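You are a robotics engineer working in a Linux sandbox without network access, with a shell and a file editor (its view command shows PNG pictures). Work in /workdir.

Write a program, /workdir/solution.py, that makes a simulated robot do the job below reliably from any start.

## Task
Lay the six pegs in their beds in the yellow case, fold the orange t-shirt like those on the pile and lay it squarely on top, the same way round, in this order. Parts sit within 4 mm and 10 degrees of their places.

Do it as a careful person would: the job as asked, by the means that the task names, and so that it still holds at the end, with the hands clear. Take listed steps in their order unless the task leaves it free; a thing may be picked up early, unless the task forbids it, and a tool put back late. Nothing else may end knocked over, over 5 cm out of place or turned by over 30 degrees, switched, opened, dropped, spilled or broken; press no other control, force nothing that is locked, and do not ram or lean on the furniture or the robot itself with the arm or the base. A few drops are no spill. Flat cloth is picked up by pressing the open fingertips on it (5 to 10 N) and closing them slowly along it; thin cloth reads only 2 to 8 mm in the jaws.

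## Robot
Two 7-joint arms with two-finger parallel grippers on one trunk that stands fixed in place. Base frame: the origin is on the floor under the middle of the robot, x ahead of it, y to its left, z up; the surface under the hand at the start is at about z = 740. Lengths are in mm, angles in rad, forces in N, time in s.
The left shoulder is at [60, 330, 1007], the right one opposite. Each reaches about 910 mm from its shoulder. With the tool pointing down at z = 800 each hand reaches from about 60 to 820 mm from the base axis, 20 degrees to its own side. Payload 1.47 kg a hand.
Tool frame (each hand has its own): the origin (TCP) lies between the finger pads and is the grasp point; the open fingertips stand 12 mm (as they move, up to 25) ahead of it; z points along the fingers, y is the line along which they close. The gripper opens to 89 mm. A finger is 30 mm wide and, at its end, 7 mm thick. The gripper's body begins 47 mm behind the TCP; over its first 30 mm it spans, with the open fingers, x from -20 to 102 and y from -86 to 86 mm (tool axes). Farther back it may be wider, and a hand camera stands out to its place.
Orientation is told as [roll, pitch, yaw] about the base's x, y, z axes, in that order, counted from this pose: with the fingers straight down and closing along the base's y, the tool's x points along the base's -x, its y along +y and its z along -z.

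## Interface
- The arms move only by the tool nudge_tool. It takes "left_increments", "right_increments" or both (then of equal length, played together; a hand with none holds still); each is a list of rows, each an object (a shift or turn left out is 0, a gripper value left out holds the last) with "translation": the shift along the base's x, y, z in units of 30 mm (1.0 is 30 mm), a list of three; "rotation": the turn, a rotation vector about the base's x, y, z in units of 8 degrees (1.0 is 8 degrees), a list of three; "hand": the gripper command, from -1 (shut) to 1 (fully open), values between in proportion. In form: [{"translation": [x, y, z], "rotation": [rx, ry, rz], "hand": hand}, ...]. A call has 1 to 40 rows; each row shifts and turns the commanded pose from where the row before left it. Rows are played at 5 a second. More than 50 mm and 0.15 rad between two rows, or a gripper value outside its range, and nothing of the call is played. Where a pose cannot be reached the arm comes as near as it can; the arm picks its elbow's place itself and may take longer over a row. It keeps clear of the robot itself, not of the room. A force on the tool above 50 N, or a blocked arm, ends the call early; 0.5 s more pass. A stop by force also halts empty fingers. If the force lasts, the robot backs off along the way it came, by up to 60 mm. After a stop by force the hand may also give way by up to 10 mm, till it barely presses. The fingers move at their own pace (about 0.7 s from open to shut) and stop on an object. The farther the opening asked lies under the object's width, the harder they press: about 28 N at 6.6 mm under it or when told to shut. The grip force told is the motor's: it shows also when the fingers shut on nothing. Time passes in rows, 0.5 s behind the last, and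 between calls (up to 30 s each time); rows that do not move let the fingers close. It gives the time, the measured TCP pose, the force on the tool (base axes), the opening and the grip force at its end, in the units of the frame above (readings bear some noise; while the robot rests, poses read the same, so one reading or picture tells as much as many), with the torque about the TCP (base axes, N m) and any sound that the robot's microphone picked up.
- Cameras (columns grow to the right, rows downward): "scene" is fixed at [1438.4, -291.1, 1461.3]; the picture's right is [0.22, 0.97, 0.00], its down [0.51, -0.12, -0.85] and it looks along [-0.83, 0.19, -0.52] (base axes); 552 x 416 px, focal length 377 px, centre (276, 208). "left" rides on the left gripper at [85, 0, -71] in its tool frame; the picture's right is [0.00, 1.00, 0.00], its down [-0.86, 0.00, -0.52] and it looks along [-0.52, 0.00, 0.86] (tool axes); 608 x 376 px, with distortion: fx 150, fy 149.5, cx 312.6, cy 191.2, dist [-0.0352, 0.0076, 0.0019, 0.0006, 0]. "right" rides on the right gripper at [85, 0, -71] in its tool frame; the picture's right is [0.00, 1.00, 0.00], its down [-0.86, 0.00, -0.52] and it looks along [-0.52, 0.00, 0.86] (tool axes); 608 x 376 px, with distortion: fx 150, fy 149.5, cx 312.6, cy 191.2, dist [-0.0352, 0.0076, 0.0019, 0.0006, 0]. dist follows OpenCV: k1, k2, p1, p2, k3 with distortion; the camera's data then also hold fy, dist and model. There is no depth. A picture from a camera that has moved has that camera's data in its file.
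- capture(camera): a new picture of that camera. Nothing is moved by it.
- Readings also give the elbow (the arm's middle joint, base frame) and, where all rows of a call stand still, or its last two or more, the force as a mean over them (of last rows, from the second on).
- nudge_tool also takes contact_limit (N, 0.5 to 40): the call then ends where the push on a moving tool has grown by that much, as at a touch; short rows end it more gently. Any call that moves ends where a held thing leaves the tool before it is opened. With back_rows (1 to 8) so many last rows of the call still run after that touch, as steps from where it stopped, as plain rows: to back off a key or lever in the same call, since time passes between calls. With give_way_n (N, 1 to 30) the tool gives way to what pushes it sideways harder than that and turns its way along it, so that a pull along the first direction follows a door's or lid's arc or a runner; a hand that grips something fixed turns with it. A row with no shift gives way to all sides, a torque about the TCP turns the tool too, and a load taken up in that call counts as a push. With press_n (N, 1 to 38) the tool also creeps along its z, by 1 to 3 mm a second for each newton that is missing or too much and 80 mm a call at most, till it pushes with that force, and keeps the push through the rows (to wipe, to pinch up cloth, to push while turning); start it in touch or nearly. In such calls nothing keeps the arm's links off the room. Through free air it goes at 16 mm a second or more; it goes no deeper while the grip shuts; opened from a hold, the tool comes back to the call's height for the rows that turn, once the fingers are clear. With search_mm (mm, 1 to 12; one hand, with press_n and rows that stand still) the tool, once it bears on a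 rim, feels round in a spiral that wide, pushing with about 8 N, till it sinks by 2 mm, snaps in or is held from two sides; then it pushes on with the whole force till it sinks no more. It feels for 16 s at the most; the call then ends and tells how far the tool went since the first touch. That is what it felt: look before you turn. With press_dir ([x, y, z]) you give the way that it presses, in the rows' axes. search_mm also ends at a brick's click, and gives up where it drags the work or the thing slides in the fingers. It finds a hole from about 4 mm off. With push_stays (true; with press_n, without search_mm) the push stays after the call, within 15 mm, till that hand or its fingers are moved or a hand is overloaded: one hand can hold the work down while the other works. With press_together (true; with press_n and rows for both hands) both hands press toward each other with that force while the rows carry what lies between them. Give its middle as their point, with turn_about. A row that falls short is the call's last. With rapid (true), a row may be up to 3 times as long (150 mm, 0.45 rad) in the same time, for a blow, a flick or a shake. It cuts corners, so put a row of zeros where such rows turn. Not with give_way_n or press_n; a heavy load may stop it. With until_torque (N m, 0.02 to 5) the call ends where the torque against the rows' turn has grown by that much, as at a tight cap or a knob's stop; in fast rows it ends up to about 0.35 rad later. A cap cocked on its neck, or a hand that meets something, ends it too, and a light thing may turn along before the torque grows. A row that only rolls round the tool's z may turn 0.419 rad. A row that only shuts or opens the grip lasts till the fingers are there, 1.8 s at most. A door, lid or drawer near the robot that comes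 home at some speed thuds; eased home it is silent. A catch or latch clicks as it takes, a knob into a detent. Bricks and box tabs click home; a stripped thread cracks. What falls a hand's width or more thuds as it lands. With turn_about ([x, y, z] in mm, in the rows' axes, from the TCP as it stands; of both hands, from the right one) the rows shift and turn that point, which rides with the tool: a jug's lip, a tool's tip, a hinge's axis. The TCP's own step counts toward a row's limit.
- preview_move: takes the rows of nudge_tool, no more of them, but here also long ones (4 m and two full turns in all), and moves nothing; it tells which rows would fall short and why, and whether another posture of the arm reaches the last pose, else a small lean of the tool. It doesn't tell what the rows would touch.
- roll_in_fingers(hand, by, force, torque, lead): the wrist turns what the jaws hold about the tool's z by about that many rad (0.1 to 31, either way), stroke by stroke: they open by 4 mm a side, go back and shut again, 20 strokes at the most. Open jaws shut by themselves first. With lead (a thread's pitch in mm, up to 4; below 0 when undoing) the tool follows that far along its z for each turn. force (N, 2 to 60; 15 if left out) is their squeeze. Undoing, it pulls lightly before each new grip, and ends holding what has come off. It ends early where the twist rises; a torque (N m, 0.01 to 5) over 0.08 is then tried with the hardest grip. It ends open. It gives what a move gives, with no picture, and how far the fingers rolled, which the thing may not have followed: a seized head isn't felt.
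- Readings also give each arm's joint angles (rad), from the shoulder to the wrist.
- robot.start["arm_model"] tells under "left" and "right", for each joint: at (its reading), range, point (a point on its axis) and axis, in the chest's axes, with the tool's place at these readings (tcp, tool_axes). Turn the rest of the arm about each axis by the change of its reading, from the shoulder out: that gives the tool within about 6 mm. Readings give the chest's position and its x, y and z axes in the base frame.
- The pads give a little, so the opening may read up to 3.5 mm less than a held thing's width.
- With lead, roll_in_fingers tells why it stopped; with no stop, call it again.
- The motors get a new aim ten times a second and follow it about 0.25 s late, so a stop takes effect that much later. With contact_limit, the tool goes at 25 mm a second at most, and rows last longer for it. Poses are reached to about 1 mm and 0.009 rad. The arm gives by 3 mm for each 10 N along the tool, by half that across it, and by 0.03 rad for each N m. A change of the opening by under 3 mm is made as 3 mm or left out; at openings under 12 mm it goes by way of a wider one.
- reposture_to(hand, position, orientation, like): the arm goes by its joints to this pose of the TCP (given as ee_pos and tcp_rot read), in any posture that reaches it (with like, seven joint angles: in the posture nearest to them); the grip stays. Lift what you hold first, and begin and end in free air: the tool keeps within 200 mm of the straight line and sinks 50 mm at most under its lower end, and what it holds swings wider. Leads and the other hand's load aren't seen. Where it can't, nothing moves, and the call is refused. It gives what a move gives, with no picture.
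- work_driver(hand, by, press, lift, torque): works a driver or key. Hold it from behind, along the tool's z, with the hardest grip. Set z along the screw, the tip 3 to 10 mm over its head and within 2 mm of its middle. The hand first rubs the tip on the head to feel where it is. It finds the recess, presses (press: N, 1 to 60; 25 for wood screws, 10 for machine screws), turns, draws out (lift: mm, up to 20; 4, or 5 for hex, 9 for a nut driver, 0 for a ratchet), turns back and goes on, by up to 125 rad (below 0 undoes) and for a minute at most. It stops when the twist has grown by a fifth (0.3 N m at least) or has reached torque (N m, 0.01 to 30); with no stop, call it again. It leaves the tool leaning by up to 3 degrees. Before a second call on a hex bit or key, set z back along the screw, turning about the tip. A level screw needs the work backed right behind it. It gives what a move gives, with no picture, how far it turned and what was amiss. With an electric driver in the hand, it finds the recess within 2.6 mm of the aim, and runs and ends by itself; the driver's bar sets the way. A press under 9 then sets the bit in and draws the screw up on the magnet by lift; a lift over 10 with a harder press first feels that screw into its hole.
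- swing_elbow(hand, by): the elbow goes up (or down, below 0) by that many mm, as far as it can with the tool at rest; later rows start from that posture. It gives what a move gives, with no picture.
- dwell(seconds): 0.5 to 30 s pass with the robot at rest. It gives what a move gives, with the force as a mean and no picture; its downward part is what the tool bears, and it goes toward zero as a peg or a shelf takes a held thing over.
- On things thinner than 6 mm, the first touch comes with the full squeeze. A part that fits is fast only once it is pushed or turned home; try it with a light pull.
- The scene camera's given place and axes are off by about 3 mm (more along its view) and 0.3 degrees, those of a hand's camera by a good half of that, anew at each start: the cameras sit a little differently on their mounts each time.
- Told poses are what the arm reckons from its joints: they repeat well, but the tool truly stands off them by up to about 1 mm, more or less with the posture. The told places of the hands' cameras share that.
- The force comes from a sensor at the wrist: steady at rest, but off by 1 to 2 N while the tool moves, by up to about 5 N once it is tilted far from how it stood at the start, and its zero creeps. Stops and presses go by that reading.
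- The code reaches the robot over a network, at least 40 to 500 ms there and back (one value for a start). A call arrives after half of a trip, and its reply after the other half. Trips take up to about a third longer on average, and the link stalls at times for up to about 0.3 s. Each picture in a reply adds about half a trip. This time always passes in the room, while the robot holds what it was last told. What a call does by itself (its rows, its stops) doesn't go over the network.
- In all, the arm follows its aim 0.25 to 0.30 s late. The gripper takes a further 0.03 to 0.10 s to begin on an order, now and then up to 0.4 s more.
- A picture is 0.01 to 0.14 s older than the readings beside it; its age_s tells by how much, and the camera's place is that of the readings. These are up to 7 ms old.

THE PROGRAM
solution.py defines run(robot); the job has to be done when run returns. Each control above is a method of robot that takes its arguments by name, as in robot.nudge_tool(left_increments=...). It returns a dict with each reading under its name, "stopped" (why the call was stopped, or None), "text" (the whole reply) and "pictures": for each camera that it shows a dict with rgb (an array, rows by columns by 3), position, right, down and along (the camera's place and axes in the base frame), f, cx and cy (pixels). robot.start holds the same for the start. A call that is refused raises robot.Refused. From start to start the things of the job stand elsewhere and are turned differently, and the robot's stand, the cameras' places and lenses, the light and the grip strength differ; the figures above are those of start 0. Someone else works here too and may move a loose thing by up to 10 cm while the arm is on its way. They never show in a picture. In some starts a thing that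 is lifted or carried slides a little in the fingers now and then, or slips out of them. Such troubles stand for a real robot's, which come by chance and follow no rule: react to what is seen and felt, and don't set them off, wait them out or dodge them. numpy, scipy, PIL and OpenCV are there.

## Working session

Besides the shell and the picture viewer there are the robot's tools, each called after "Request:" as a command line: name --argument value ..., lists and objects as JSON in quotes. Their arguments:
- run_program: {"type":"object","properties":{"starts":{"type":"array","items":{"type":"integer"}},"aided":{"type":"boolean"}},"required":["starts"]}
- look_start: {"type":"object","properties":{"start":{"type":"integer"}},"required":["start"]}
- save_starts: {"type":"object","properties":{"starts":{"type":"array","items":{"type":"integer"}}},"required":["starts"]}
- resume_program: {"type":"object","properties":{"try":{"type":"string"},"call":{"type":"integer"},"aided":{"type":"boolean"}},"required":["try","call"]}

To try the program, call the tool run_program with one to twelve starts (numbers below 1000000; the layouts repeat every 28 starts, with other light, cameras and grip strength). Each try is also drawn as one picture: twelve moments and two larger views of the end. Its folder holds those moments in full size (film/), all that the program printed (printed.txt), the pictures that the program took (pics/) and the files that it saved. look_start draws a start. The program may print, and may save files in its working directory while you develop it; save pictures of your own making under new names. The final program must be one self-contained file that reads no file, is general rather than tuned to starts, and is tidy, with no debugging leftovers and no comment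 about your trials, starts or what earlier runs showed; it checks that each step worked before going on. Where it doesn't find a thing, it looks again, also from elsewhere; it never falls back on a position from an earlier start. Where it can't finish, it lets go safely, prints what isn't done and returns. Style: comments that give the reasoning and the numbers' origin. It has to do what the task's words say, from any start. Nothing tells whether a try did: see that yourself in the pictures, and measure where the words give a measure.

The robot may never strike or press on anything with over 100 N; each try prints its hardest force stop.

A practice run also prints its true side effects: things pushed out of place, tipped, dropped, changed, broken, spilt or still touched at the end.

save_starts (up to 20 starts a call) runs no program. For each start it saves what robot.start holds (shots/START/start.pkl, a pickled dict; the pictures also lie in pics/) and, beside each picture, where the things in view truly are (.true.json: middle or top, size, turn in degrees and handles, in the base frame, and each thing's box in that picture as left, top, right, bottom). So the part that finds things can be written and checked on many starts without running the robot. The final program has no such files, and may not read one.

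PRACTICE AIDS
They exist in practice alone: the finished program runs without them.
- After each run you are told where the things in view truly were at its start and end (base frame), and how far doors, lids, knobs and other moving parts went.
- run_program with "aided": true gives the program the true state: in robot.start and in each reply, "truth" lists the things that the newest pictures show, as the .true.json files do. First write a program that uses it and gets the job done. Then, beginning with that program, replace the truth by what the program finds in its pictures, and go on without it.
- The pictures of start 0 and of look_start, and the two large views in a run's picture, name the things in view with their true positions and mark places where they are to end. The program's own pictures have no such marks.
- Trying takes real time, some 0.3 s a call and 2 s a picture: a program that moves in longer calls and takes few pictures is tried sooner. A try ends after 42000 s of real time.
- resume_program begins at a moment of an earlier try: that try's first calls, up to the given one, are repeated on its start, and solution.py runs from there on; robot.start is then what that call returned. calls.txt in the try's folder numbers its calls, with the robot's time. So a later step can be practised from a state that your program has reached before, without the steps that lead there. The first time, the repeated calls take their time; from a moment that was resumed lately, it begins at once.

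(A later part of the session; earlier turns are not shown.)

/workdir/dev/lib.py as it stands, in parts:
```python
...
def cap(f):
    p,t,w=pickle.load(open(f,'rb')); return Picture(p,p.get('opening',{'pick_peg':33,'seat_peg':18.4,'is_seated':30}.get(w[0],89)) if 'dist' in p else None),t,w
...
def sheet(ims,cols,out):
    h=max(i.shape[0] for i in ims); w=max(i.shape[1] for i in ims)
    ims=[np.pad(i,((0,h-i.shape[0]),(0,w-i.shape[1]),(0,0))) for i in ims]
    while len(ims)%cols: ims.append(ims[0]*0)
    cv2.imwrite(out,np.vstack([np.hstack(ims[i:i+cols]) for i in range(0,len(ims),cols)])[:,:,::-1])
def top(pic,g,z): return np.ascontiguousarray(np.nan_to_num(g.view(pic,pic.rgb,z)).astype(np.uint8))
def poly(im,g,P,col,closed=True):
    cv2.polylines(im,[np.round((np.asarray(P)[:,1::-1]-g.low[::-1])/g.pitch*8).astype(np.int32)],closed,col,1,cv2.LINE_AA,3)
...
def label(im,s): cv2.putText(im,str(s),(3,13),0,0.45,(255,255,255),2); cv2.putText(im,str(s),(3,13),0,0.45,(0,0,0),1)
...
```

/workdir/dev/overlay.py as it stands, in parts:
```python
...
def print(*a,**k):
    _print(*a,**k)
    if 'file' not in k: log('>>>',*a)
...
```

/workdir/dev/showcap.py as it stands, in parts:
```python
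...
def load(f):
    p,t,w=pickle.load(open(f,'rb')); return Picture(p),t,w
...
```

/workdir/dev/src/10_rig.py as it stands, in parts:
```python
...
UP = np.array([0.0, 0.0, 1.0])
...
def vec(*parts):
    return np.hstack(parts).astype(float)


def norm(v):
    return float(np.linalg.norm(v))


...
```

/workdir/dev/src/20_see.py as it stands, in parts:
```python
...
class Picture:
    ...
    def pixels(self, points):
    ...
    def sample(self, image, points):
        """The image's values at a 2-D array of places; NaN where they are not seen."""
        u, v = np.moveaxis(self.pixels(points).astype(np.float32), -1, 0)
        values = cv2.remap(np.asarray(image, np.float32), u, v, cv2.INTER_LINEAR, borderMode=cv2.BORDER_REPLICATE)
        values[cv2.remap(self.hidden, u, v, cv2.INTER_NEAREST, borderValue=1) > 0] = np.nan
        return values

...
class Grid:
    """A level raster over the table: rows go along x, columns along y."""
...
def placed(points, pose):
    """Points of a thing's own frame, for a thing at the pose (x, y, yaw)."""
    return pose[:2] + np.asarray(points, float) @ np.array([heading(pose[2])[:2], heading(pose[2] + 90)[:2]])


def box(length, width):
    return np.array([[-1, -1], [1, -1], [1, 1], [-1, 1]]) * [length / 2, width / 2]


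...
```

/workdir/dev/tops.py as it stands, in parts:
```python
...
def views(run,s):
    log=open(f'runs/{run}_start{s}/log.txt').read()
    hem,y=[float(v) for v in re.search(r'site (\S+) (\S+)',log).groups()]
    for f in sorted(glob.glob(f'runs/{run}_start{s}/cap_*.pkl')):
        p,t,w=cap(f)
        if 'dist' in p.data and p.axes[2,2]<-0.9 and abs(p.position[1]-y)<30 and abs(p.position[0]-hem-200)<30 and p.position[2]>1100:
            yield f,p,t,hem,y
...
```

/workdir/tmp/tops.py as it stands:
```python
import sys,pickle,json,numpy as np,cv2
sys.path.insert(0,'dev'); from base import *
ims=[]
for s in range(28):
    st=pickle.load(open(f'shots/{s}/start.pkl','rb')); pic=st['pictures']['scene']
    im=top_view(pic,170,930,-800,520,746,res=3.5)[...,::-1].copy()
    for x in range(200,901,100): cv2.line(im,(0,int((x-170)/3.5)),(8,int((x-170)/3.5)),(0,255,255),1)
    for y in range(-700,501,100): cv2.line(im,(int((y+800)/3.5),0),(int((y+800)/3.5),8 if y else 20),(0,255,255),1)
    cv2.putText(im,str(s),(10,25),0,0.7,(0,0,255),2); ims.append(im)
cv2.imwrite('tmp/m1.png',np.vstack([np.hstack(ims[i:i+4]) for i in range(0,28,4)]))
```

View /workdir/tmp/a.png

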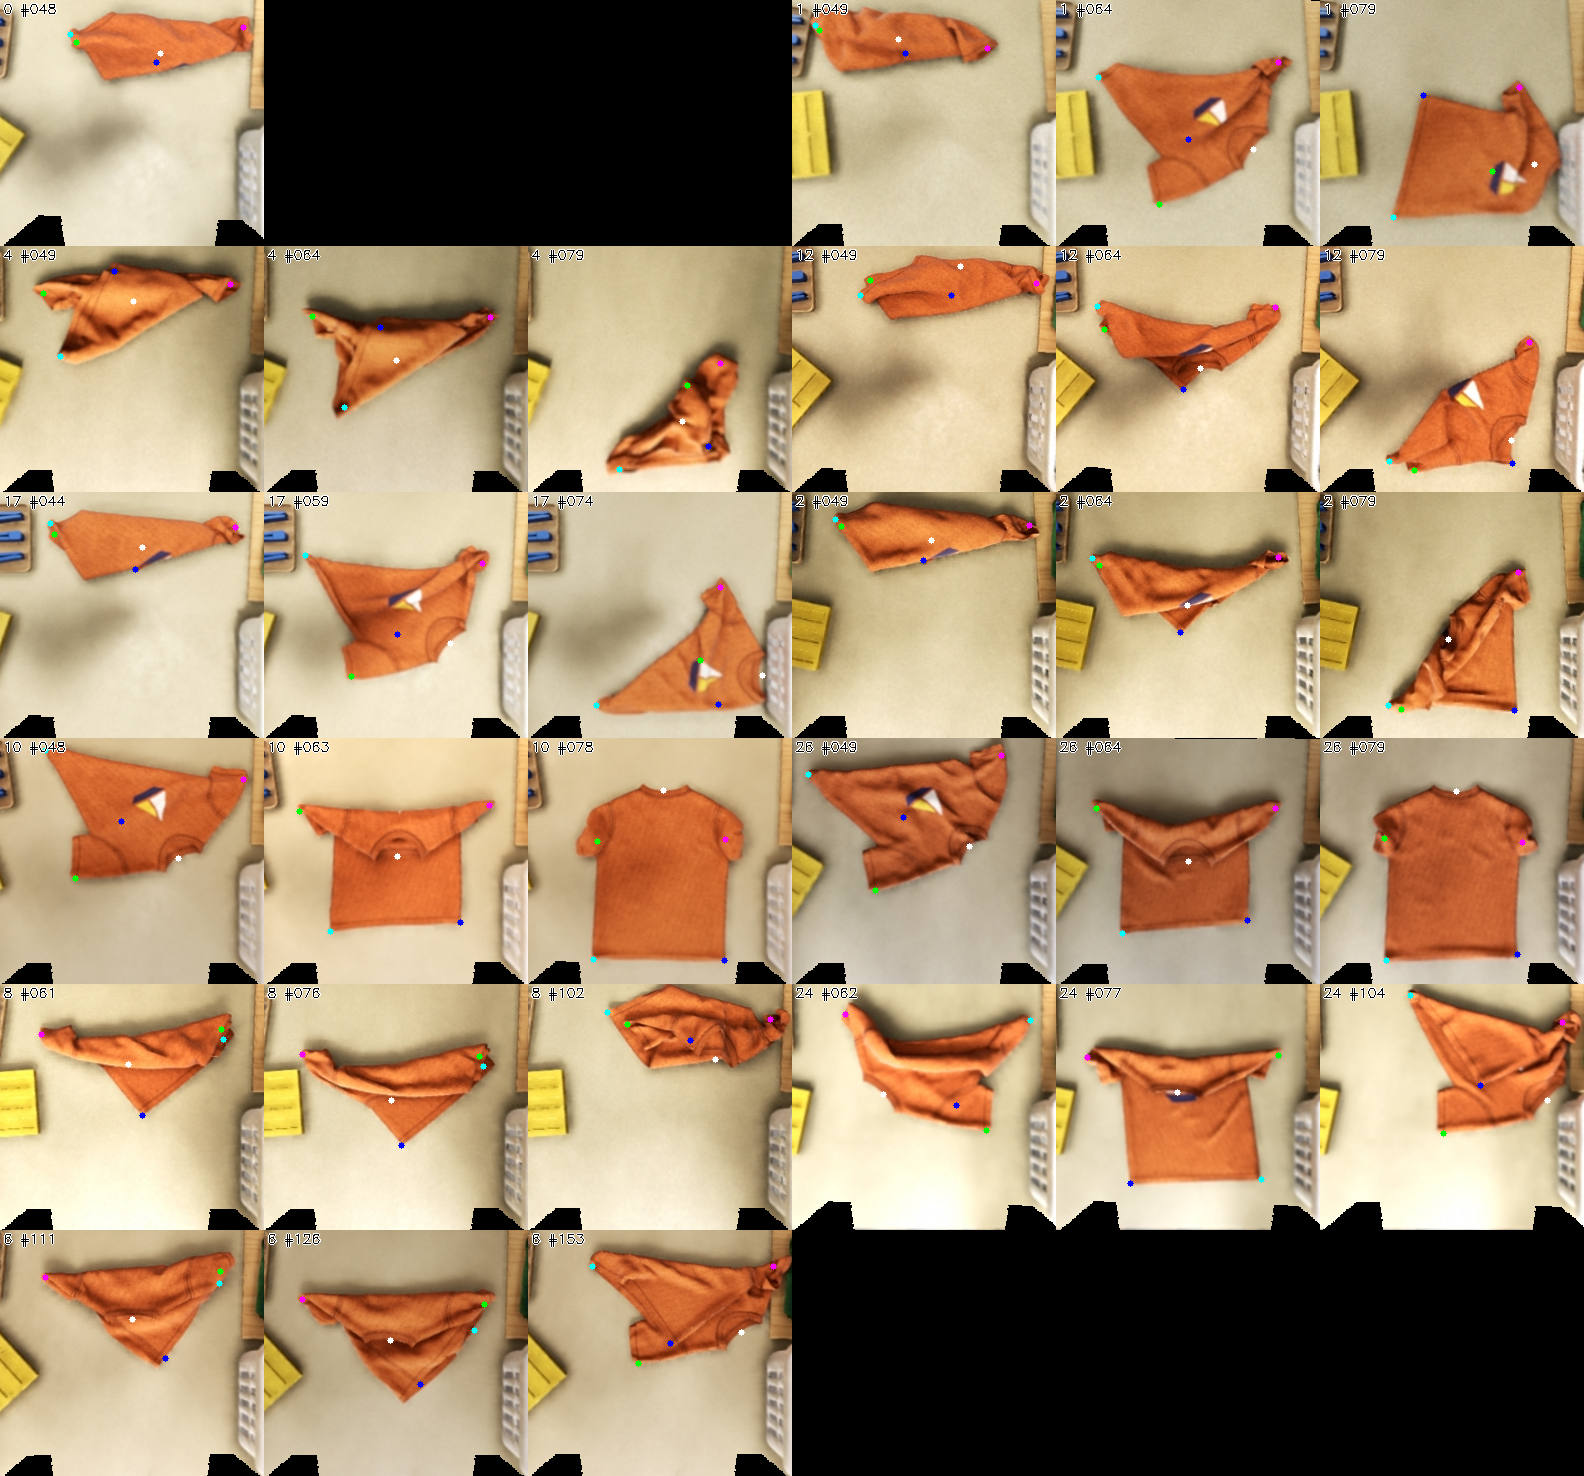

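```bash
cd /workdir; for s in 0 1 4 12 17 19 2 10 26 24 8 6; do echo "== $s"; grep -E -A5 "^    find_lowest" runs/027_start$s/log.txt | grep -E "find_lowest|take_lowest" | awk '{printf "%s | ", substr($0,1,75)} END {print ""}' | sed 's/take_lowest t=[0-9.]* r=[0-9]*//g' | cut -c1-600;  grep -B1 "^    find_lowest" runs/027_start$s/log.txt | grep cap | cut -c1-160; done; sed -n 18,62p runs/027_start19/log.txt | cut -c1-200
```

```text
== 0
    find_lowest [490.0, -221.7, 904.0] | #37  L=[490, -216, 916] w70.1 g0 [3, 2, 1]  | #38  L=[490, -216, 916] w3.5 g10 [3, 1, 1]  | 
#36 cap left look_from [[457, -151, 1060], [473, -179, 908], [515, -232, 907], [504, -187, 1332]] [556, -227, 1104] 0.14
== 1
    find_lowest [490.2, -27.9, 900.0] | #38  L=[492, -23, 911] w69.9 g0 [0, 0, 0]  | #39  L=[491, -24, 911] w3.3 g28 [0, 0, 0]  | 
#37 cap left look_from [[446, 30, 1053], [469, 18, 903], [518, -33, 903], [495, 21, 1326]] [549, -17, 1099] 0.14
== 4
    find_lowest [435.5, -129.1, 892.0] | #38  L=[436, -124, 904] w70.0 g0 [0, 0, 0]  | #39  L=[435, -124, 904] w2.4 g7 [0, 0, 0]  | 
#37 cap left look_from [[460, -31, 1050], [448, -71, 898], [451, -167, 897], [450, -105, 1323]] [525, -110, 1107] 0.15
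== 12
    find_lowest [476.1, -210.4, 900.0] | #38  L=[475, -205, 912] w70.1 g0 [0, 1, 0]  | #39  L=[475, -204, 912] w4.8 g28 [0, 1, 0]  | 
#37 cap left look_from [[560, -217, 1052], [452, -166, 897], [505, -224, 909], [488, -193, 1324]] [529, -257, 1109] 0.13
== 17
    find_lowest [584.1, -75.0, 896.0] | #33  L=[585, -70, 907] w70.0 g0 [1, 1, 0]  | #34  L=[585, -70, 907] w2.8 g9 [2, 1, 0]  | 
#32 cap left look_from [[580, -4, 1050], [588, -32, 899], [603, -100, 899], [604, -49, 1325]] [643, -101, 1097] 0.14
== 19
    find_lowest [487.8, -46.3, 892.0] | #37  L=[487, -41, 903] w70.0 g0 [0, 0, 0]  | #38  L=[487, -41, 903] w3.1 g28 [0, 0, 0]  | 
#36 cap left look_from [[577, -67, 1050], [481, 0, 899], [504, -56, 896], [498, -47, 1322]] [551, -83, 1102] 0.14
== 2
    find_lowest [592.0, -71.2, 892.0] | #38  L=[592, -67, 904] w70.1 g0 [0, 0, 0]  | #39  L=[592, -67, 904] w3.2 g28 [0, 0, 0]  | 
#37 cap left look_from [[577, 20, 1050], [575, -14, 899], [613, -78, 899], [604, -34, 1329]] [651, -86, 1099] 0.15
== 10
    find_lowest [477.1, -71.2, 900.0] | #37  L=[476, -65, 911] w69.9 g0 [0, 0, -2]  | #38  L=[476, -65, 911] w2.1 g7 [0, 0, -2]  | 
#36 cap left look_from [[524, 22, 1052], [492, -22, 901], [487, -114, 900], [488, -54, 1327]] [568, -64, 1111] 0.14
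== 26
    find_lowest [435.8, -48.7, 900.0] | #38  L=[435, -44, 911] w69.9 g0 [2, 0, 0]  | #39  L=[435, -44, 912] w2.7 g3 [2, -1, -1]  | 
#37 cap left look_from [[446, 47, 1050], [437, -2, 902], [456, -92, 904], [443, -22, 1327]] [515, -10, 1112] 0.14
== 24
    find_lowest [472.4, -253.0, 1040.0] | #36  L=[471, -247, 1052] w70.0 g0 [0, 1, 0]  | #37  L=[471, -247, 1052] w2.4 g18 [0, 1, 0]  |     find_lowest [450.1, -200.7, 988.0] | #51  R=[450, -206, 999] w69.6 g0 [0, 0, 0]  | #52  R=[450, -206, 999] w2.4 g25 [1, 0, 0]  |     find_lowest [477.7, -257.4, 888.0] | #93  L=[478, -252, 899] w70.0 g0 [-1, 0, 0]  | #94  L=[478, -252, 899] w2.0 g25 [0, 1, 0]  | 
#35 cap left look_from [[532, -167, 1129], [486, -199, 1227], [436, -126, 1176], [470, -256, 1041]] [438, -159, 1138] 0.12
#50 cap right look_from [[442, -296, 1093], [461, -239, 981], [417, -193, 985], [477, -202, 1326]] [480, -143, 1207] 0.13
#92 cap left look_from [[490, -283, 1038], [470, -259, 882], [449, -180, 906], [477, -203, 1343]] [532, -183, 1129] 0.12
== 8
    find_lowest [533.6, -154.8, 1048.0] | #36  L=[535, -150, 1060] w70.0 g0 [0, 0, 0]  | #37  L=[534, -151, 1060] w3.5 g10 [0, 0, 0]  |     find_lowest [544.6, -78.0, 948.0] | #50  R=[545, -82, 959] w70.0 g0 [3, 1, 4]  | #51  R=[545, -83, 959] w2.4 g28 [2, 1, 4]  |     find_lowest [534.9, -153.2, 900.0] | #91  L=[536, -147, 911] w69.6 g0 [0, 0, 0]  | #92  L=[536, -147, 911] w3.5 g28 [0, 0, 0]  | 
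#35 cap left look_from [[598, -91, 1126], [537, -93, 1222], [502, -29, 1168], [534, -160, 1046]] [521, -85, 1134] 0.15
#49 cap right look_from [[608, -173, 1094], [550, -66, 942], [488, -140, 968], [535, -101, 1332]] [492, -66, 1186] 0.14
#90 cap left look_from [[625, -115, 1048], [564, -168, 895], [517, -141, 911], [538, -105, 1342]] [517, -100, 1116] 0.12
== 6
    find_lowest [475.1, -103.9, 1064.0] | #36  L=[475, -99, 1075] w70.0 g0 [-2, 0, 1]  | #37  L=[474, -99, 1075] w2.4 g25 [-2, 0, 1]  |     find_lowest [572.0, -101.9, 1004.0] | #51  R=[573, -107, 1015] w70.0 g0 [0, 0, 0]  | #52  R=[572, -106, 1016] w2.4 g25 [0, 0, 0]  |     find_lowest [598.2, -68.1, 984.0] | #67  R=[598, -74, 995] w70.4 g0 [0, 0, 0]  | #68  R=[598, -74, 995] w4.3 g7 [0, 0, 0]  |     find_lowest [595.7, -5.8, 984.0] | #84  L=[596, 0, 995] w70.0 g0 [-1, 0, 1]  | #85  L=[596, 0, 995] w3.2 g7 [-1, 0, 1]  |     find_lowest [611.0, -12.5, 960.0] | #100  L=[610, -7, 971] w70.0 g0 [
#35 cap left look_from [[566, -50, 1133], [497, -25, 1230], [443, 29, 1170], [472, -107, 1065]] [432, -19, 1146] 0.14
#50 cap right look_from [[550, -62, 1076], [639, -142, 1045], [523, -95, 1005], [574, -60, 1325]] [524, -19, 1227] 0.15
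#66 cap right look_from [[546, -76, 1074], [638, -70, 991], [560, -101, 991], [576, -60, 1324]] [523, -56, 1224] 0.12
#83 cap left look_from [[615, -98, 1159], [604, -52, 1334], [592, -48, 1343], [596, -12, 978]] [552, -27, 1176] 0.11
#99 cap left look_from [[617, -101, 1150], [606, -51, 1332], [594, -48, 1343], [613, -14, 958]] [555, -29, 1165] 0.1
#141 cap left look_from [[535, -110, 1034], [569, -80, 893], [613, -114, 923], [595, -47, 1333]] [547, -94, 1144] 0.14
#14 cap right look_from [[519, -361, 747], [428, -351, 745], [358, -308, 748], [448, -483, 745]] [324, -419, 755] 0.23
    locate_basket [421.3, -397.5, -4.2]
site 335.7064446652895 -43.54459870944311
#15 hover t=33.8 r=6 R=[422, -205, 964] w88.9 g0 [0, 0, 0] e[31, -342, 1303] j[20, -16, -1, 134, 0, 62, -71] 
#16 shove_basket t=35.3 r=3 R=[421, -206, 865] w88.9 g0 [0, 0, 0] 
#17 shove_basket t=38.2 r=8 R=[421, -206, 815] w88.9 g0 [0, 0, 0] 
#18 shove_basket t=40.1 r=30 R=[421, -252, 815] w88.9 g0 [0, 0, 0] 
#19 shove_basket t=41.7 r=27 R=[421, -252, 964] w88.9 g0 [0, 1, 0] 
#20 hover t=45.1 r=9 L=[466, 256, 1045] w88.9 g0 [0, 0, 0] e[46, 333, 1304] j[11, -13, 0, 118, 0, 75, 10] 
#21 hover t=48.3 r=9 R=[465, -343, 1045] w88.9 g0 [0, 0, 0] e[38, -332, 1304] j[0, -14, -2, 119, 0, 75, -2] 
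#22 look_from t=50.0 r=5 R=[353, -431, 1073] w88.9 g0 [0, 0, 0] 
#23 cap right look_from [[523, -394, 747], [431, -390, 745], [358, -352, 748], [459, -521, 745]] [331, -464, 755] 0.23
    locate_tip [[464.2, -521.1], [434.9, -429.8]]
#24 hover t=53.5 r=10 R=[464, -521, 955] w88.9 g0 [0, 0, 0] e[90, -346, 1303] j[-21, -4, -4, 123, 0, 60, -133] 
#25 pinch t=55.7 r=20 R=[465, -520, 775] w35.7 g0 [0, 0, 0] 
#26 pinch t=62.0 r=224 R=[467, -521, 771] w4.5 g5 [0, 0, 7] 
#27 carry t=66.0 r=116 R=[432, -430, 1292] w3.8 g4 [0, 0, -1] 
#28 carry t=73.2 r=151 R=[496, -63, 1345] w3.8 g4 [0, 0, 0] 
   * hang
#29 cap scene T [[572, -83, 1051], [485, 4, 899], [504, -57, 896], [498, -46, 1323]] [544, -94, 1103] 0.14
#30 get_diagonal t=75.2 r=31 L=[466, 256, 1045] w88.9 g0 [0, 0, 0] R=[496, -64, 1345] w3.8 g4 [0, 0, 0] 
#31 look_from t=80.1 r=86 L=[496, 127, 994] w88.9 g0 [-1, -1, 0] 
#32 cap left look_from [[577, -67, 1050], [482, 1, 899], [504, -56, 896], [498, -47, 1322]] [551, -83, 1102] 0.14
#33 look_from t=82.2 r=29 L=[635, 76, 963] w88.9 g0 [-1, 0, 0] 
#34 cap left look_from [[577, -67, 1050], [482, 0, 899], [504, -56, 896], [498, -47, 1322]] [551, -83, 1102] 0.14
#35 look_from t=85.4 r=46 L=[387, 78, 965] w88.9 g0 [-1, 0, 0] 
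#36 cap left look_from [[577, -67, 1050], [481, 0, 899], [504, -56, 896], [498, -47, 1322]] [551, -83, 1102] 0.14
    find_lowest [487.8, -46.3, 892.0]
#37 take_lowest t=88.4 r=50 L=[487, -41, 903] w70.0 g0 [0, 0, 0] 
#38 take_lowest t=90.7 r=47 L=[487, -41, 903] w3.1 g28 [0, 0, 0] 
#39 tauten t=93.6 r=74 L=[486, -43, 862] w3.1 g28 [0, -1, 0] row 9 (right hand): the held thing left the tool
Traceback (most recent call last):
  File "solution.py", line 1264, in run
    try: body(robot)
         ~~~~^^^^^^^
  File "solution.py", line 1237, in body
    cloth,pose=unfold(rig,site,v)
               ~~~~~~^^^^^^^^^^^^
  File "solution.py", line 1208, in unfold
    L=get_diagonal(rig,site,holder,v%3)
  File "solution.py", line 1184, in get_diagonal
    L=tauten(rig,taker,475); T(rig,'taut')
  File "solution.py", line 1085, in wrapped
    r=f(*a,**k)
  File "solution.py", line 875, in tauten
```

```bash
cd /workdir; cat > dev/hangs.py <<'E'
"""hangs.py RUN OUT k starts... : the k-th triple of side views, rectified on a vertical plane, with truth"""
exec(open('/workdir/dev/lib.py').read())
def side(f,top_z=1340,pitch=1.5,half=110,h=480):
    p,t,w=cap(f); sh=[x for x in t if x['name']=='orange t-shirt']
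    if not sh: return None
    C=np.array(sh[0]['own_corners']+[sh[0]['neck']]); c=C[np.argmax(C[:,2])]
    d=c[:2]-p.position[:2]; d/=norm(d); r=vec(d[1],-d[0],0)
    a,z=np.meshgrid(np.arange(-half,half,pitch),np.arange(top_z,top_z-h,-pitch))
    P=vec(c[:2],0)+a[...,None]*r+z[...,None]*UP
    im=np.ascontiguousarray(np.nan_to_num(p.sample(p.rgb,P)).astype(np.uint8))
    for q,col in zip(C,[(0,0,255),(0,255,255),(0,255,0),(255,0,255),(255,255,255)]):
        ray=q-p.position; k=((c[:2]-p.position[:2])@d)/(ray[:2]@d); q=p.position+k*ray
        cv2.circle(im,(int(((q-vec(c[:2],0))@r+half)/pitch),int((top_z-q[2])/pitch)),2,col,-1)
    label(im,f.split('/')[1][9:]+' #'+f[-7:-4]); return im
if __name__=='__main__':
    run,out,k=sys.argv[1:4]; ims=[]; k=int(k)
    for s in sys.argv[4:]:
        fs=[f for f in sorted(glob.glob(f'runs/{run}_start{s}/cap_*.pkl')) if 'find_lowest' in pickle.load(open(f,'rb'))[2]]
        ims+=[i for i in (side(f,1150,1.3,100,290) for f in fs[3*k:3*k+3]) if i is not None]
    sheet(ims,9,out)
E
python3 dev/hangs.py 027 tmp/a.png 0 0 1 4 12 17 19 2 10 26
```

```text
(no output)
```

View /workdir/tmp/a.png

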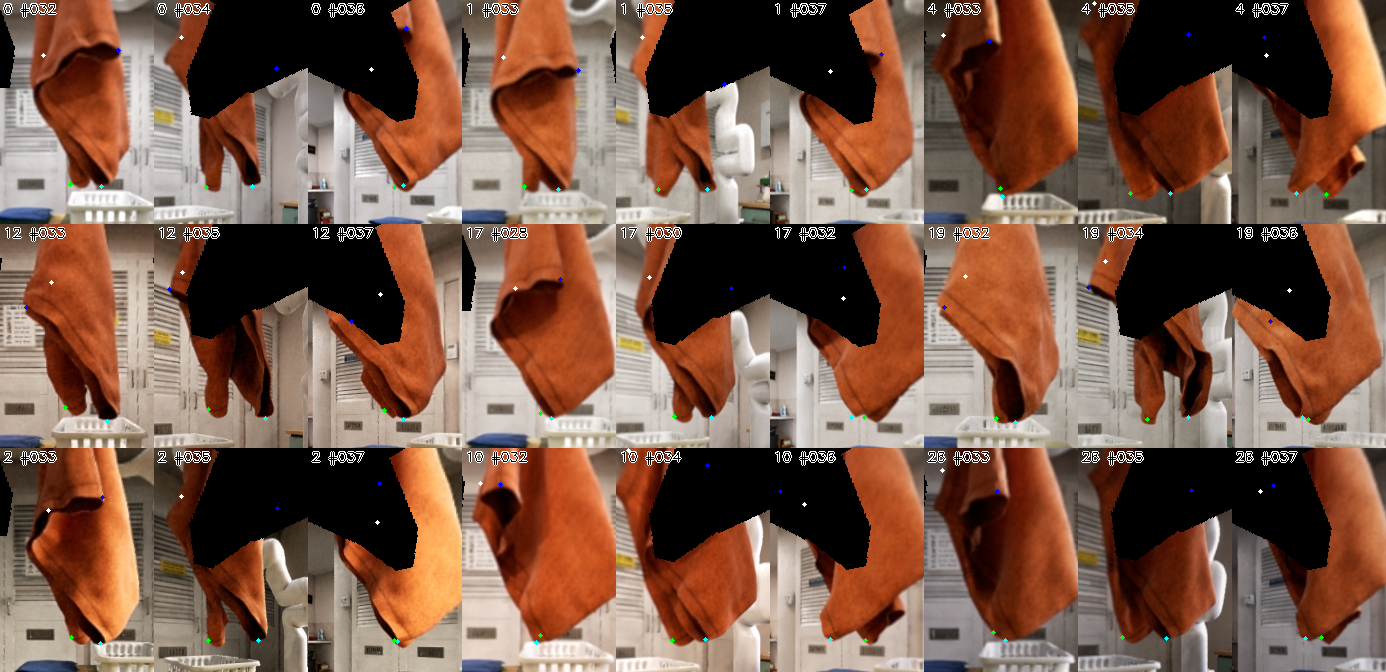

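```bash
cd /workdir; cat > tmp/t2.py <<'E'
import sys; sys.argv=['x']
exec(open('dev/tops.py').read().split("if __name__")[0])
ims=[]
for s,n in ((8,7),(24,7),(10,7),(26,7)):
    v=list(views('027',s)); print(s,len(v))
    v=v[-6:]
    for f,p,t,hem,y in v:
        g=Grid((hem-40,y-210),(hem+420,y+210),1.6); im=np.ascontiguousarray(top(p,g,748)[::-1,::-1]); label(im,f[14:-4]); ims.append(im)
sheet(ims,6,'tmp/a.png')
E
python3 tmp/t2.py
```

```text
8 9
24 11
10 7
26 7
```

View /workdir/tmp/a.png

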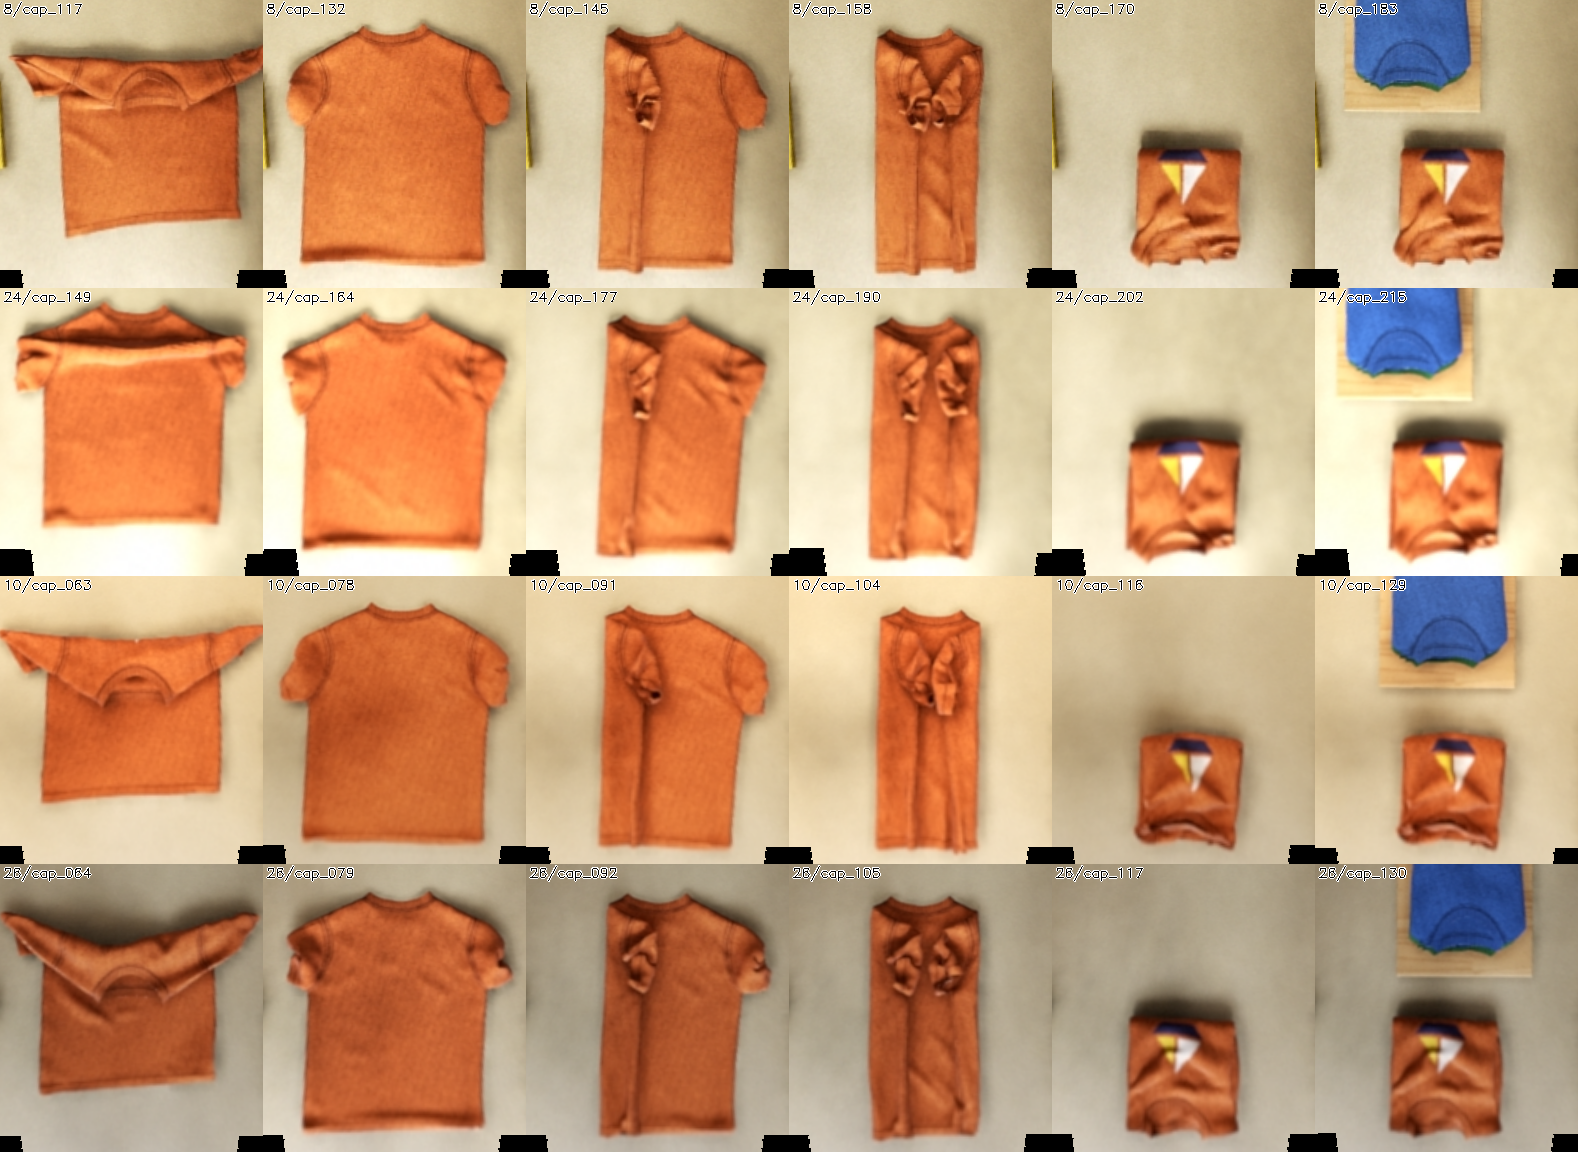

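```bash
cd /workdir; cat > tmp/t2.py <<'E'
exec(open('dev/lib.py').read())
ims=[]
for s in (8,24,10,26):
    fs=sorted(glob.glob(f'runs/027_start{s}/cap_*.pkl'))
    L=[(f,)+cap(f) for f in fs]
    sc=[i for i,(f,p,t,w) in enumerate(L) if 'dist' not in p.data][-4:]
    for i in sc:
        f,p,t,w=L[i]
        blue=[x for x in L[sc[-1]][2] if x['name']=='folded blue t-shirt'][0]
        c=p.pixels(vec(blue['centre'])+[-70,0,70]).astype(int)
        im=cv2.resize(p.rgb[c[1]-55:c[1]+55,c[0]-55:c[0]+55],None,fx=2.6,fy=2.6,interpolation=cv2.INTER_CUBIC).clip(0,255).astype(np.uint8); label(im,f[14:-4]); ims.append(im)
    f,p,t,w=L[sc[-1]+1]
    c=vec(blue['centre'][:2]); g=Grid(c-143,c+143,1); im=top(p,g,798); poly(im,g,placed(box(199,180),vec(c,blue['yaw']-90)),(0,255,0))
    o=[x for x in t if x['name']=='orange t-shirt'][0]; print(s,o,blue)
    im=np.ascontiguousarray(im[::-1,::-1]); ims.append(im)
sheet(ims,5,'tmp/a.png')
E
python3 tmp/t2.py
```

```text
8 {'name': 'orange t-shirt', 'centre': [772.0, -60.0, 801.0], 'corners': [[689.0, -131.0, 814.0], [857.0, -142.0, 799.0], [855.0, 18.0, 807.0], [690.0, 26.0, 805.0]], 'top_z': 825.0, 'own_corners': [[694.0, -95.0, 797.0], [683.0, -37.0, 797.0], [761.0, -20.0, 795.0], [736.0, -98.0, 797.0]], 'lies_open': 0.25, 'neck': [687.0, -39.0, 801.0]} {'name': 'folded blue t-shirt', 'centre': [747.0, -61.0, 776.0], 'size': [180.0, 199.0, 20.0], 'yaw': 90.0, 'tilt': 0, 'foot_top_z': [766.0, 787.0]}
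24 {'name': 'orange t-shirt', 'centre': [714.0, -150.0, 799.0], 'corners': [[632.0, -234.0, 804.0], [805.0, -232.0, 790.0], [785.0, -54.0, 808.0], [625.0, -70.0, 797.0]], 'top_z': 823.0, 'own_corners': [[641.0, -205.0, 795.0], [628.0, -119.0, 796.0], [719.0, -114.0, 794.0], [687.0, -222.0, 796.0]], 'lies_open': 0.28, 'neck': [620.0, -147.0, 788.0]} {'name': 'folded blue t-shirt', 'centre': [688.0, -155.0, 776.0], 'size': [180.0, 199.0, 20.0], 'yaw': 91.0, 'tilt': 0, 'foot_top_z': [766.0, 787.0]}Traceback (most recent call last):
  File "/workdir/tmp/t2.py", line 9, in <module>
    blue=[x for x in L[sc[-1]][2] if x['name']=='folded blue t-shirt'][0]
         ~~~~~~~~~~~~~~~~~~~~~~~~~~~~~~~~~~~~~~~~~~~~~~~~~~~~~~~~~~~~~^^^
IndexError: list index out of range
```

View /workdir/tmp/a.png

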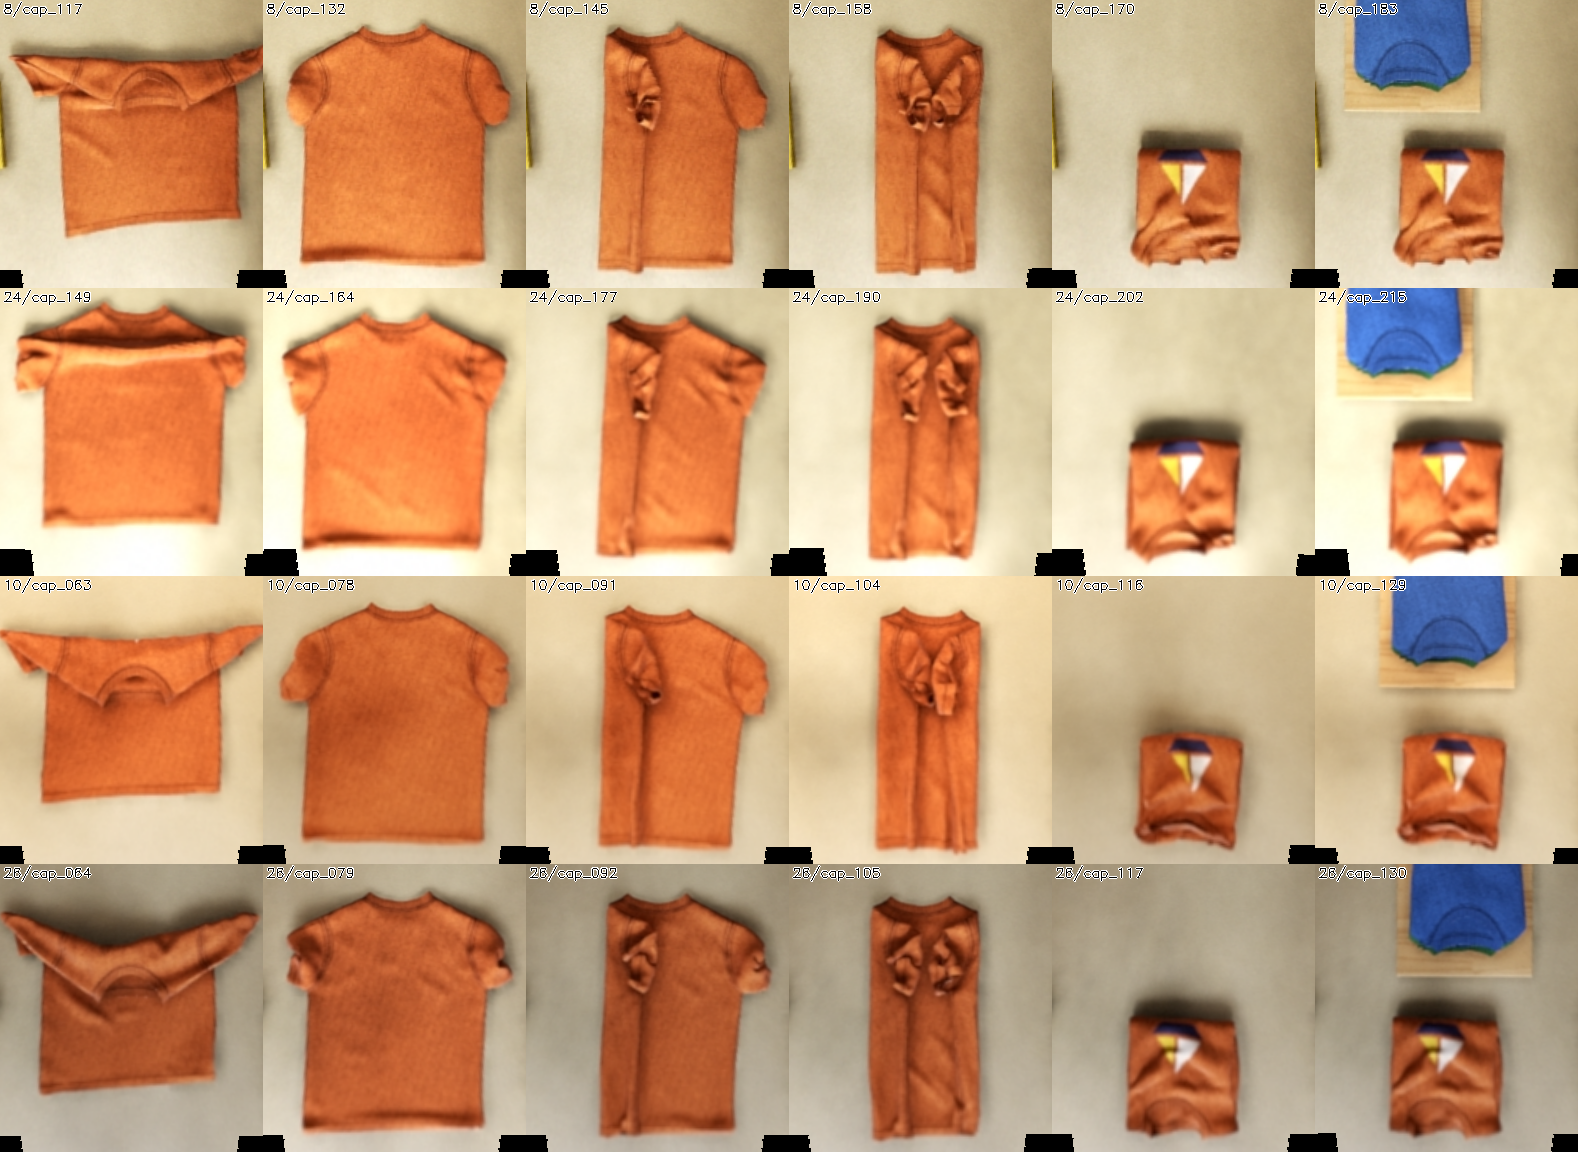

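```bash
cd /workdir; sed -i "s/blue=\[x for x in L\[sc\[-1\]\]\[2\] if x\['name'\]=='folded blue t-shirt'\]\[0\]/blue=[x for l in L[:sc[-1]+2] for x in l[2] if x['name']=='folded blue t-shirt'][-1]/" tmp/t2.py; rm tmp/a.png; python3 tmp/t2.py | tail -2; for s in 8 24 10 26; do grep -A22 "^   package" runs/027_start$s/log.txt | grep -E "pinch|carry|let_go" | cut -c1-140; grep "locate_pile" runs/027_start$s/log.txt | tail -3 | tr '\n' ' '; echo; done
```

```text
10 {'name': 'orange t-shirt', 'centre': [686.0, -60.0, 806.0], 'corners': [[603.0, -140.0, 806.0], [755.0, -141.0, 795.0], [752.0, 22.0, 801.0], [607.0, 21.0, 795.0]], 'top_z': 837.0, 'own_corners': [[627.0, -101.0, 789.0], [640.0, -53.0, 789.0], [647.0, -28.0, 819.0], [681.0, -97.0, 803.0]], 'lies_open': 0.23, 'neck': [611.0, -60.0, 793.0]} {'name': 'folded blue t-shirt', 'centre': [699.0, -59.0, 776.0], 'size': [180.0, 199.0, 20.0], 'yaw': 91.0, 'tilt': 0, 'foot_top_z': [766.0, 787.0]}
26 {'name': 'orange t-shirt', 'centre': [643.0, -57.0, 804.0], 'corners': [[559.0, -144.0, 817.0], [724.0, -136.0, 800.0], [715.0, 32.0, 804.0], [567.0, 33.0, 792.0]], 'top_z': 830.0, 'own_corners': [[568.0, -114.0, 801.0], [598.0, -29.0, 788.0], [622.0, -23.0, 813.0], [610.0, -102.0, 802.0]], 'lies_open': 0.26, 'neck': [567.0, -48.0, 789.0]} {'name': 'folded blue t-shirt', 'centre': [653.0, -59.0, 776.0], 'size': [180.0, 199.0, 20.0], 'yaw': 91.0, 'tilt': 0, 'foot_top_z': [766.0, 787.0]}
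#187 pinch t=491.1 r=10 L=[405, -54, 773] w53.9 g0 [1, 0, 1] R=[403, -186, 774] w53.5 g0 [1, 0, 0] 
#188 pinch t=494.0 r=70 L=[407, -55, 773] w8.0 g22 [2, 0, 7] R=[404, -184, 773] w7.3 g26 [0, 0, 6] 
#189 carry t=497.2 r=68 L=[537, -54, 985] w7.7 g22 [1, 0, 0] R=[536, -189, 986] w6.6 g25 [0, 0, 0] 
#191 carry t=501.3 r=74 L=[817, 6, 954] w7.3 g20 [1, 0, 0] R=[818, -126, 954] w6.6 g24 [0, 0, 0] 
#193 carry t=504.7 r=61 L=[701, 7, 822] w7.3 g21 [1, 0, 1] R=[702, -126, 822] w6.6 g25 [0, 0, 1] 
#195 let_go t=507.3 r=33 L=[679, 7, 877] w34.3 g0 [1, 0, 0] R=[680, -127, 876] w33.6 g0 [-1, 0, 0] 
    locate_pile [750.2, -59.9, 0.5]     locate_pile [746.9, -68.3, -3.4]     locate_pile [754.6, -277.5, -6.5] 
#219 pinch t=542.7 r=14 L=[327, -147, 780] w44.0 g0 [0, -1, 1] R=[322, -278, 780] w44.4 g0 [1, -1, 1] 
#220 pinch t=545.3 r=51 L=[331, -151, 773] w7.6 g20 [0, 1, 6] R=[323, -277, 775] w4.4 g25 [1, -1, 6] 
#221 carry t=548.4 r=57 L=[475, -152, 999] w7.2 g20 [0, 0, 0] R=[470, -286, 1003] w4.0 g25 [2, 0, 0] 
#223 carry t=552.1 r=46 L=[758, -85, 969] w6.8 g18 [-1, -1, 1] R=[760, -218, 968] w4.0 g25 [1, -1, 0] 
#225 carry t=555.4 r=46 L=[626, -88, 822] w7.2 g19 [0, -1, 2] R=[630, -220, 823] w4.0 g25 [2, -1, 2] 
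#227 let_go t=557.5 r=30 L=[604, -88, 878] w34.0 g0 [0, -1, 1] R=[606, -220, 877] w34.0 g0 [1, -1, 0] 
    locate_pile [690.9, -152.6, 1.0]     TABLE, BOARD_TOP, locate_pile(picture, orange) - [7, 0, 0], [14, 9, 4, 4])   File "solution.py", line 730, in locate_pile 
#133 pinch t=342.4 r=15 L=[484, -3, 774] w39.5 g0 [1, 0, 1] R=[477, -135, 774] w40.3 g1 [0, 0, 1] 
#134 pinch t=344.6 r=52 L=[485, -5, 774] w6.0 g24 [0, 0, 6] R=[477, -133, 773] w6.5 g24 [-1, 0, 6] 
#135 carry t=347.8 r=63 L=[339, 7, 995] w6.0 g24 [0, -1, 0] R=[331, -128, 996] w6.0 g24 [0, 0, 0] 
#137 carry t=351.6 r=74 L=[620, 8, 966] w6.0 g24 [1, -1, 0] R=[622, -126, 966] w6.0 g24 [0, 0, 0] 
#139 carry t=354.9 r=71 L=[743, 11, 825] w6.0 g24 [0, -1, 0] R=[747, -124, 826] w6.0 g24 [0, 0, 1] 
#141 let_go t=357.2 r=38 L=[763, 12, 879] w34.1 g0 [1, -1, 0] R=[766, -124, 880] w34.1 g0 [0, 0, 0] 
    locate_pile [701.3, -57.7, 0.7]     TABLE, BOARD_TOP, locate_pile(picture, orange) - [7, 0, 0], [14, 9, 4, 4])   File "solution.py", line 730, in locate_pile 
#134 pinch t=323.3 r=13 L=[441, 39, 775] w40.5 g0 [1, 0, 2] R=[438, -92, 774] w39.9 g1 [0, 0, 2] 
#135 pinch t=325.1 r=40 L=[441, 38, 775] w6.3 g28 [1, 0, 6] R=[438, -92, 774] w6.0 g28 [-1, 0, 6] 
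#136 carry t=328.7 r=79 L=[290, 43, 1002] w6.0 g28 [0, 0, 0] R=[287, -90, 1002] w6.0 g28 [0, 0, 0] 
#138 carry t=332.1 r=61 L=[573, 8, 972] w6.0 g28 [1, 0, 0] R=[576, -124, 972] w6.0 g28 [0, 0, 0] 
#140 carry t=335.1 r=56 L=[705, 11, 826] w6.0 g28 [0, -1, 1] R=[706, -123, 825] w6.0 g28 [0, 0, 1] 
#142 let_go t=337.1 r=32 L=[725, 12, 879] w33.9 g0 [1, 1, 1] R=[728, -123, 879] w33.9 g0 [0, 0, 0] 
    locate_pile [654.7, -57.1, 0.8]     TABLE, BOARD_TOP, locate_pile(picture, orange) - [7, 0, 0], [14, 9, 4, 4])   File "solution.py", line 730, in locate_pile 
```

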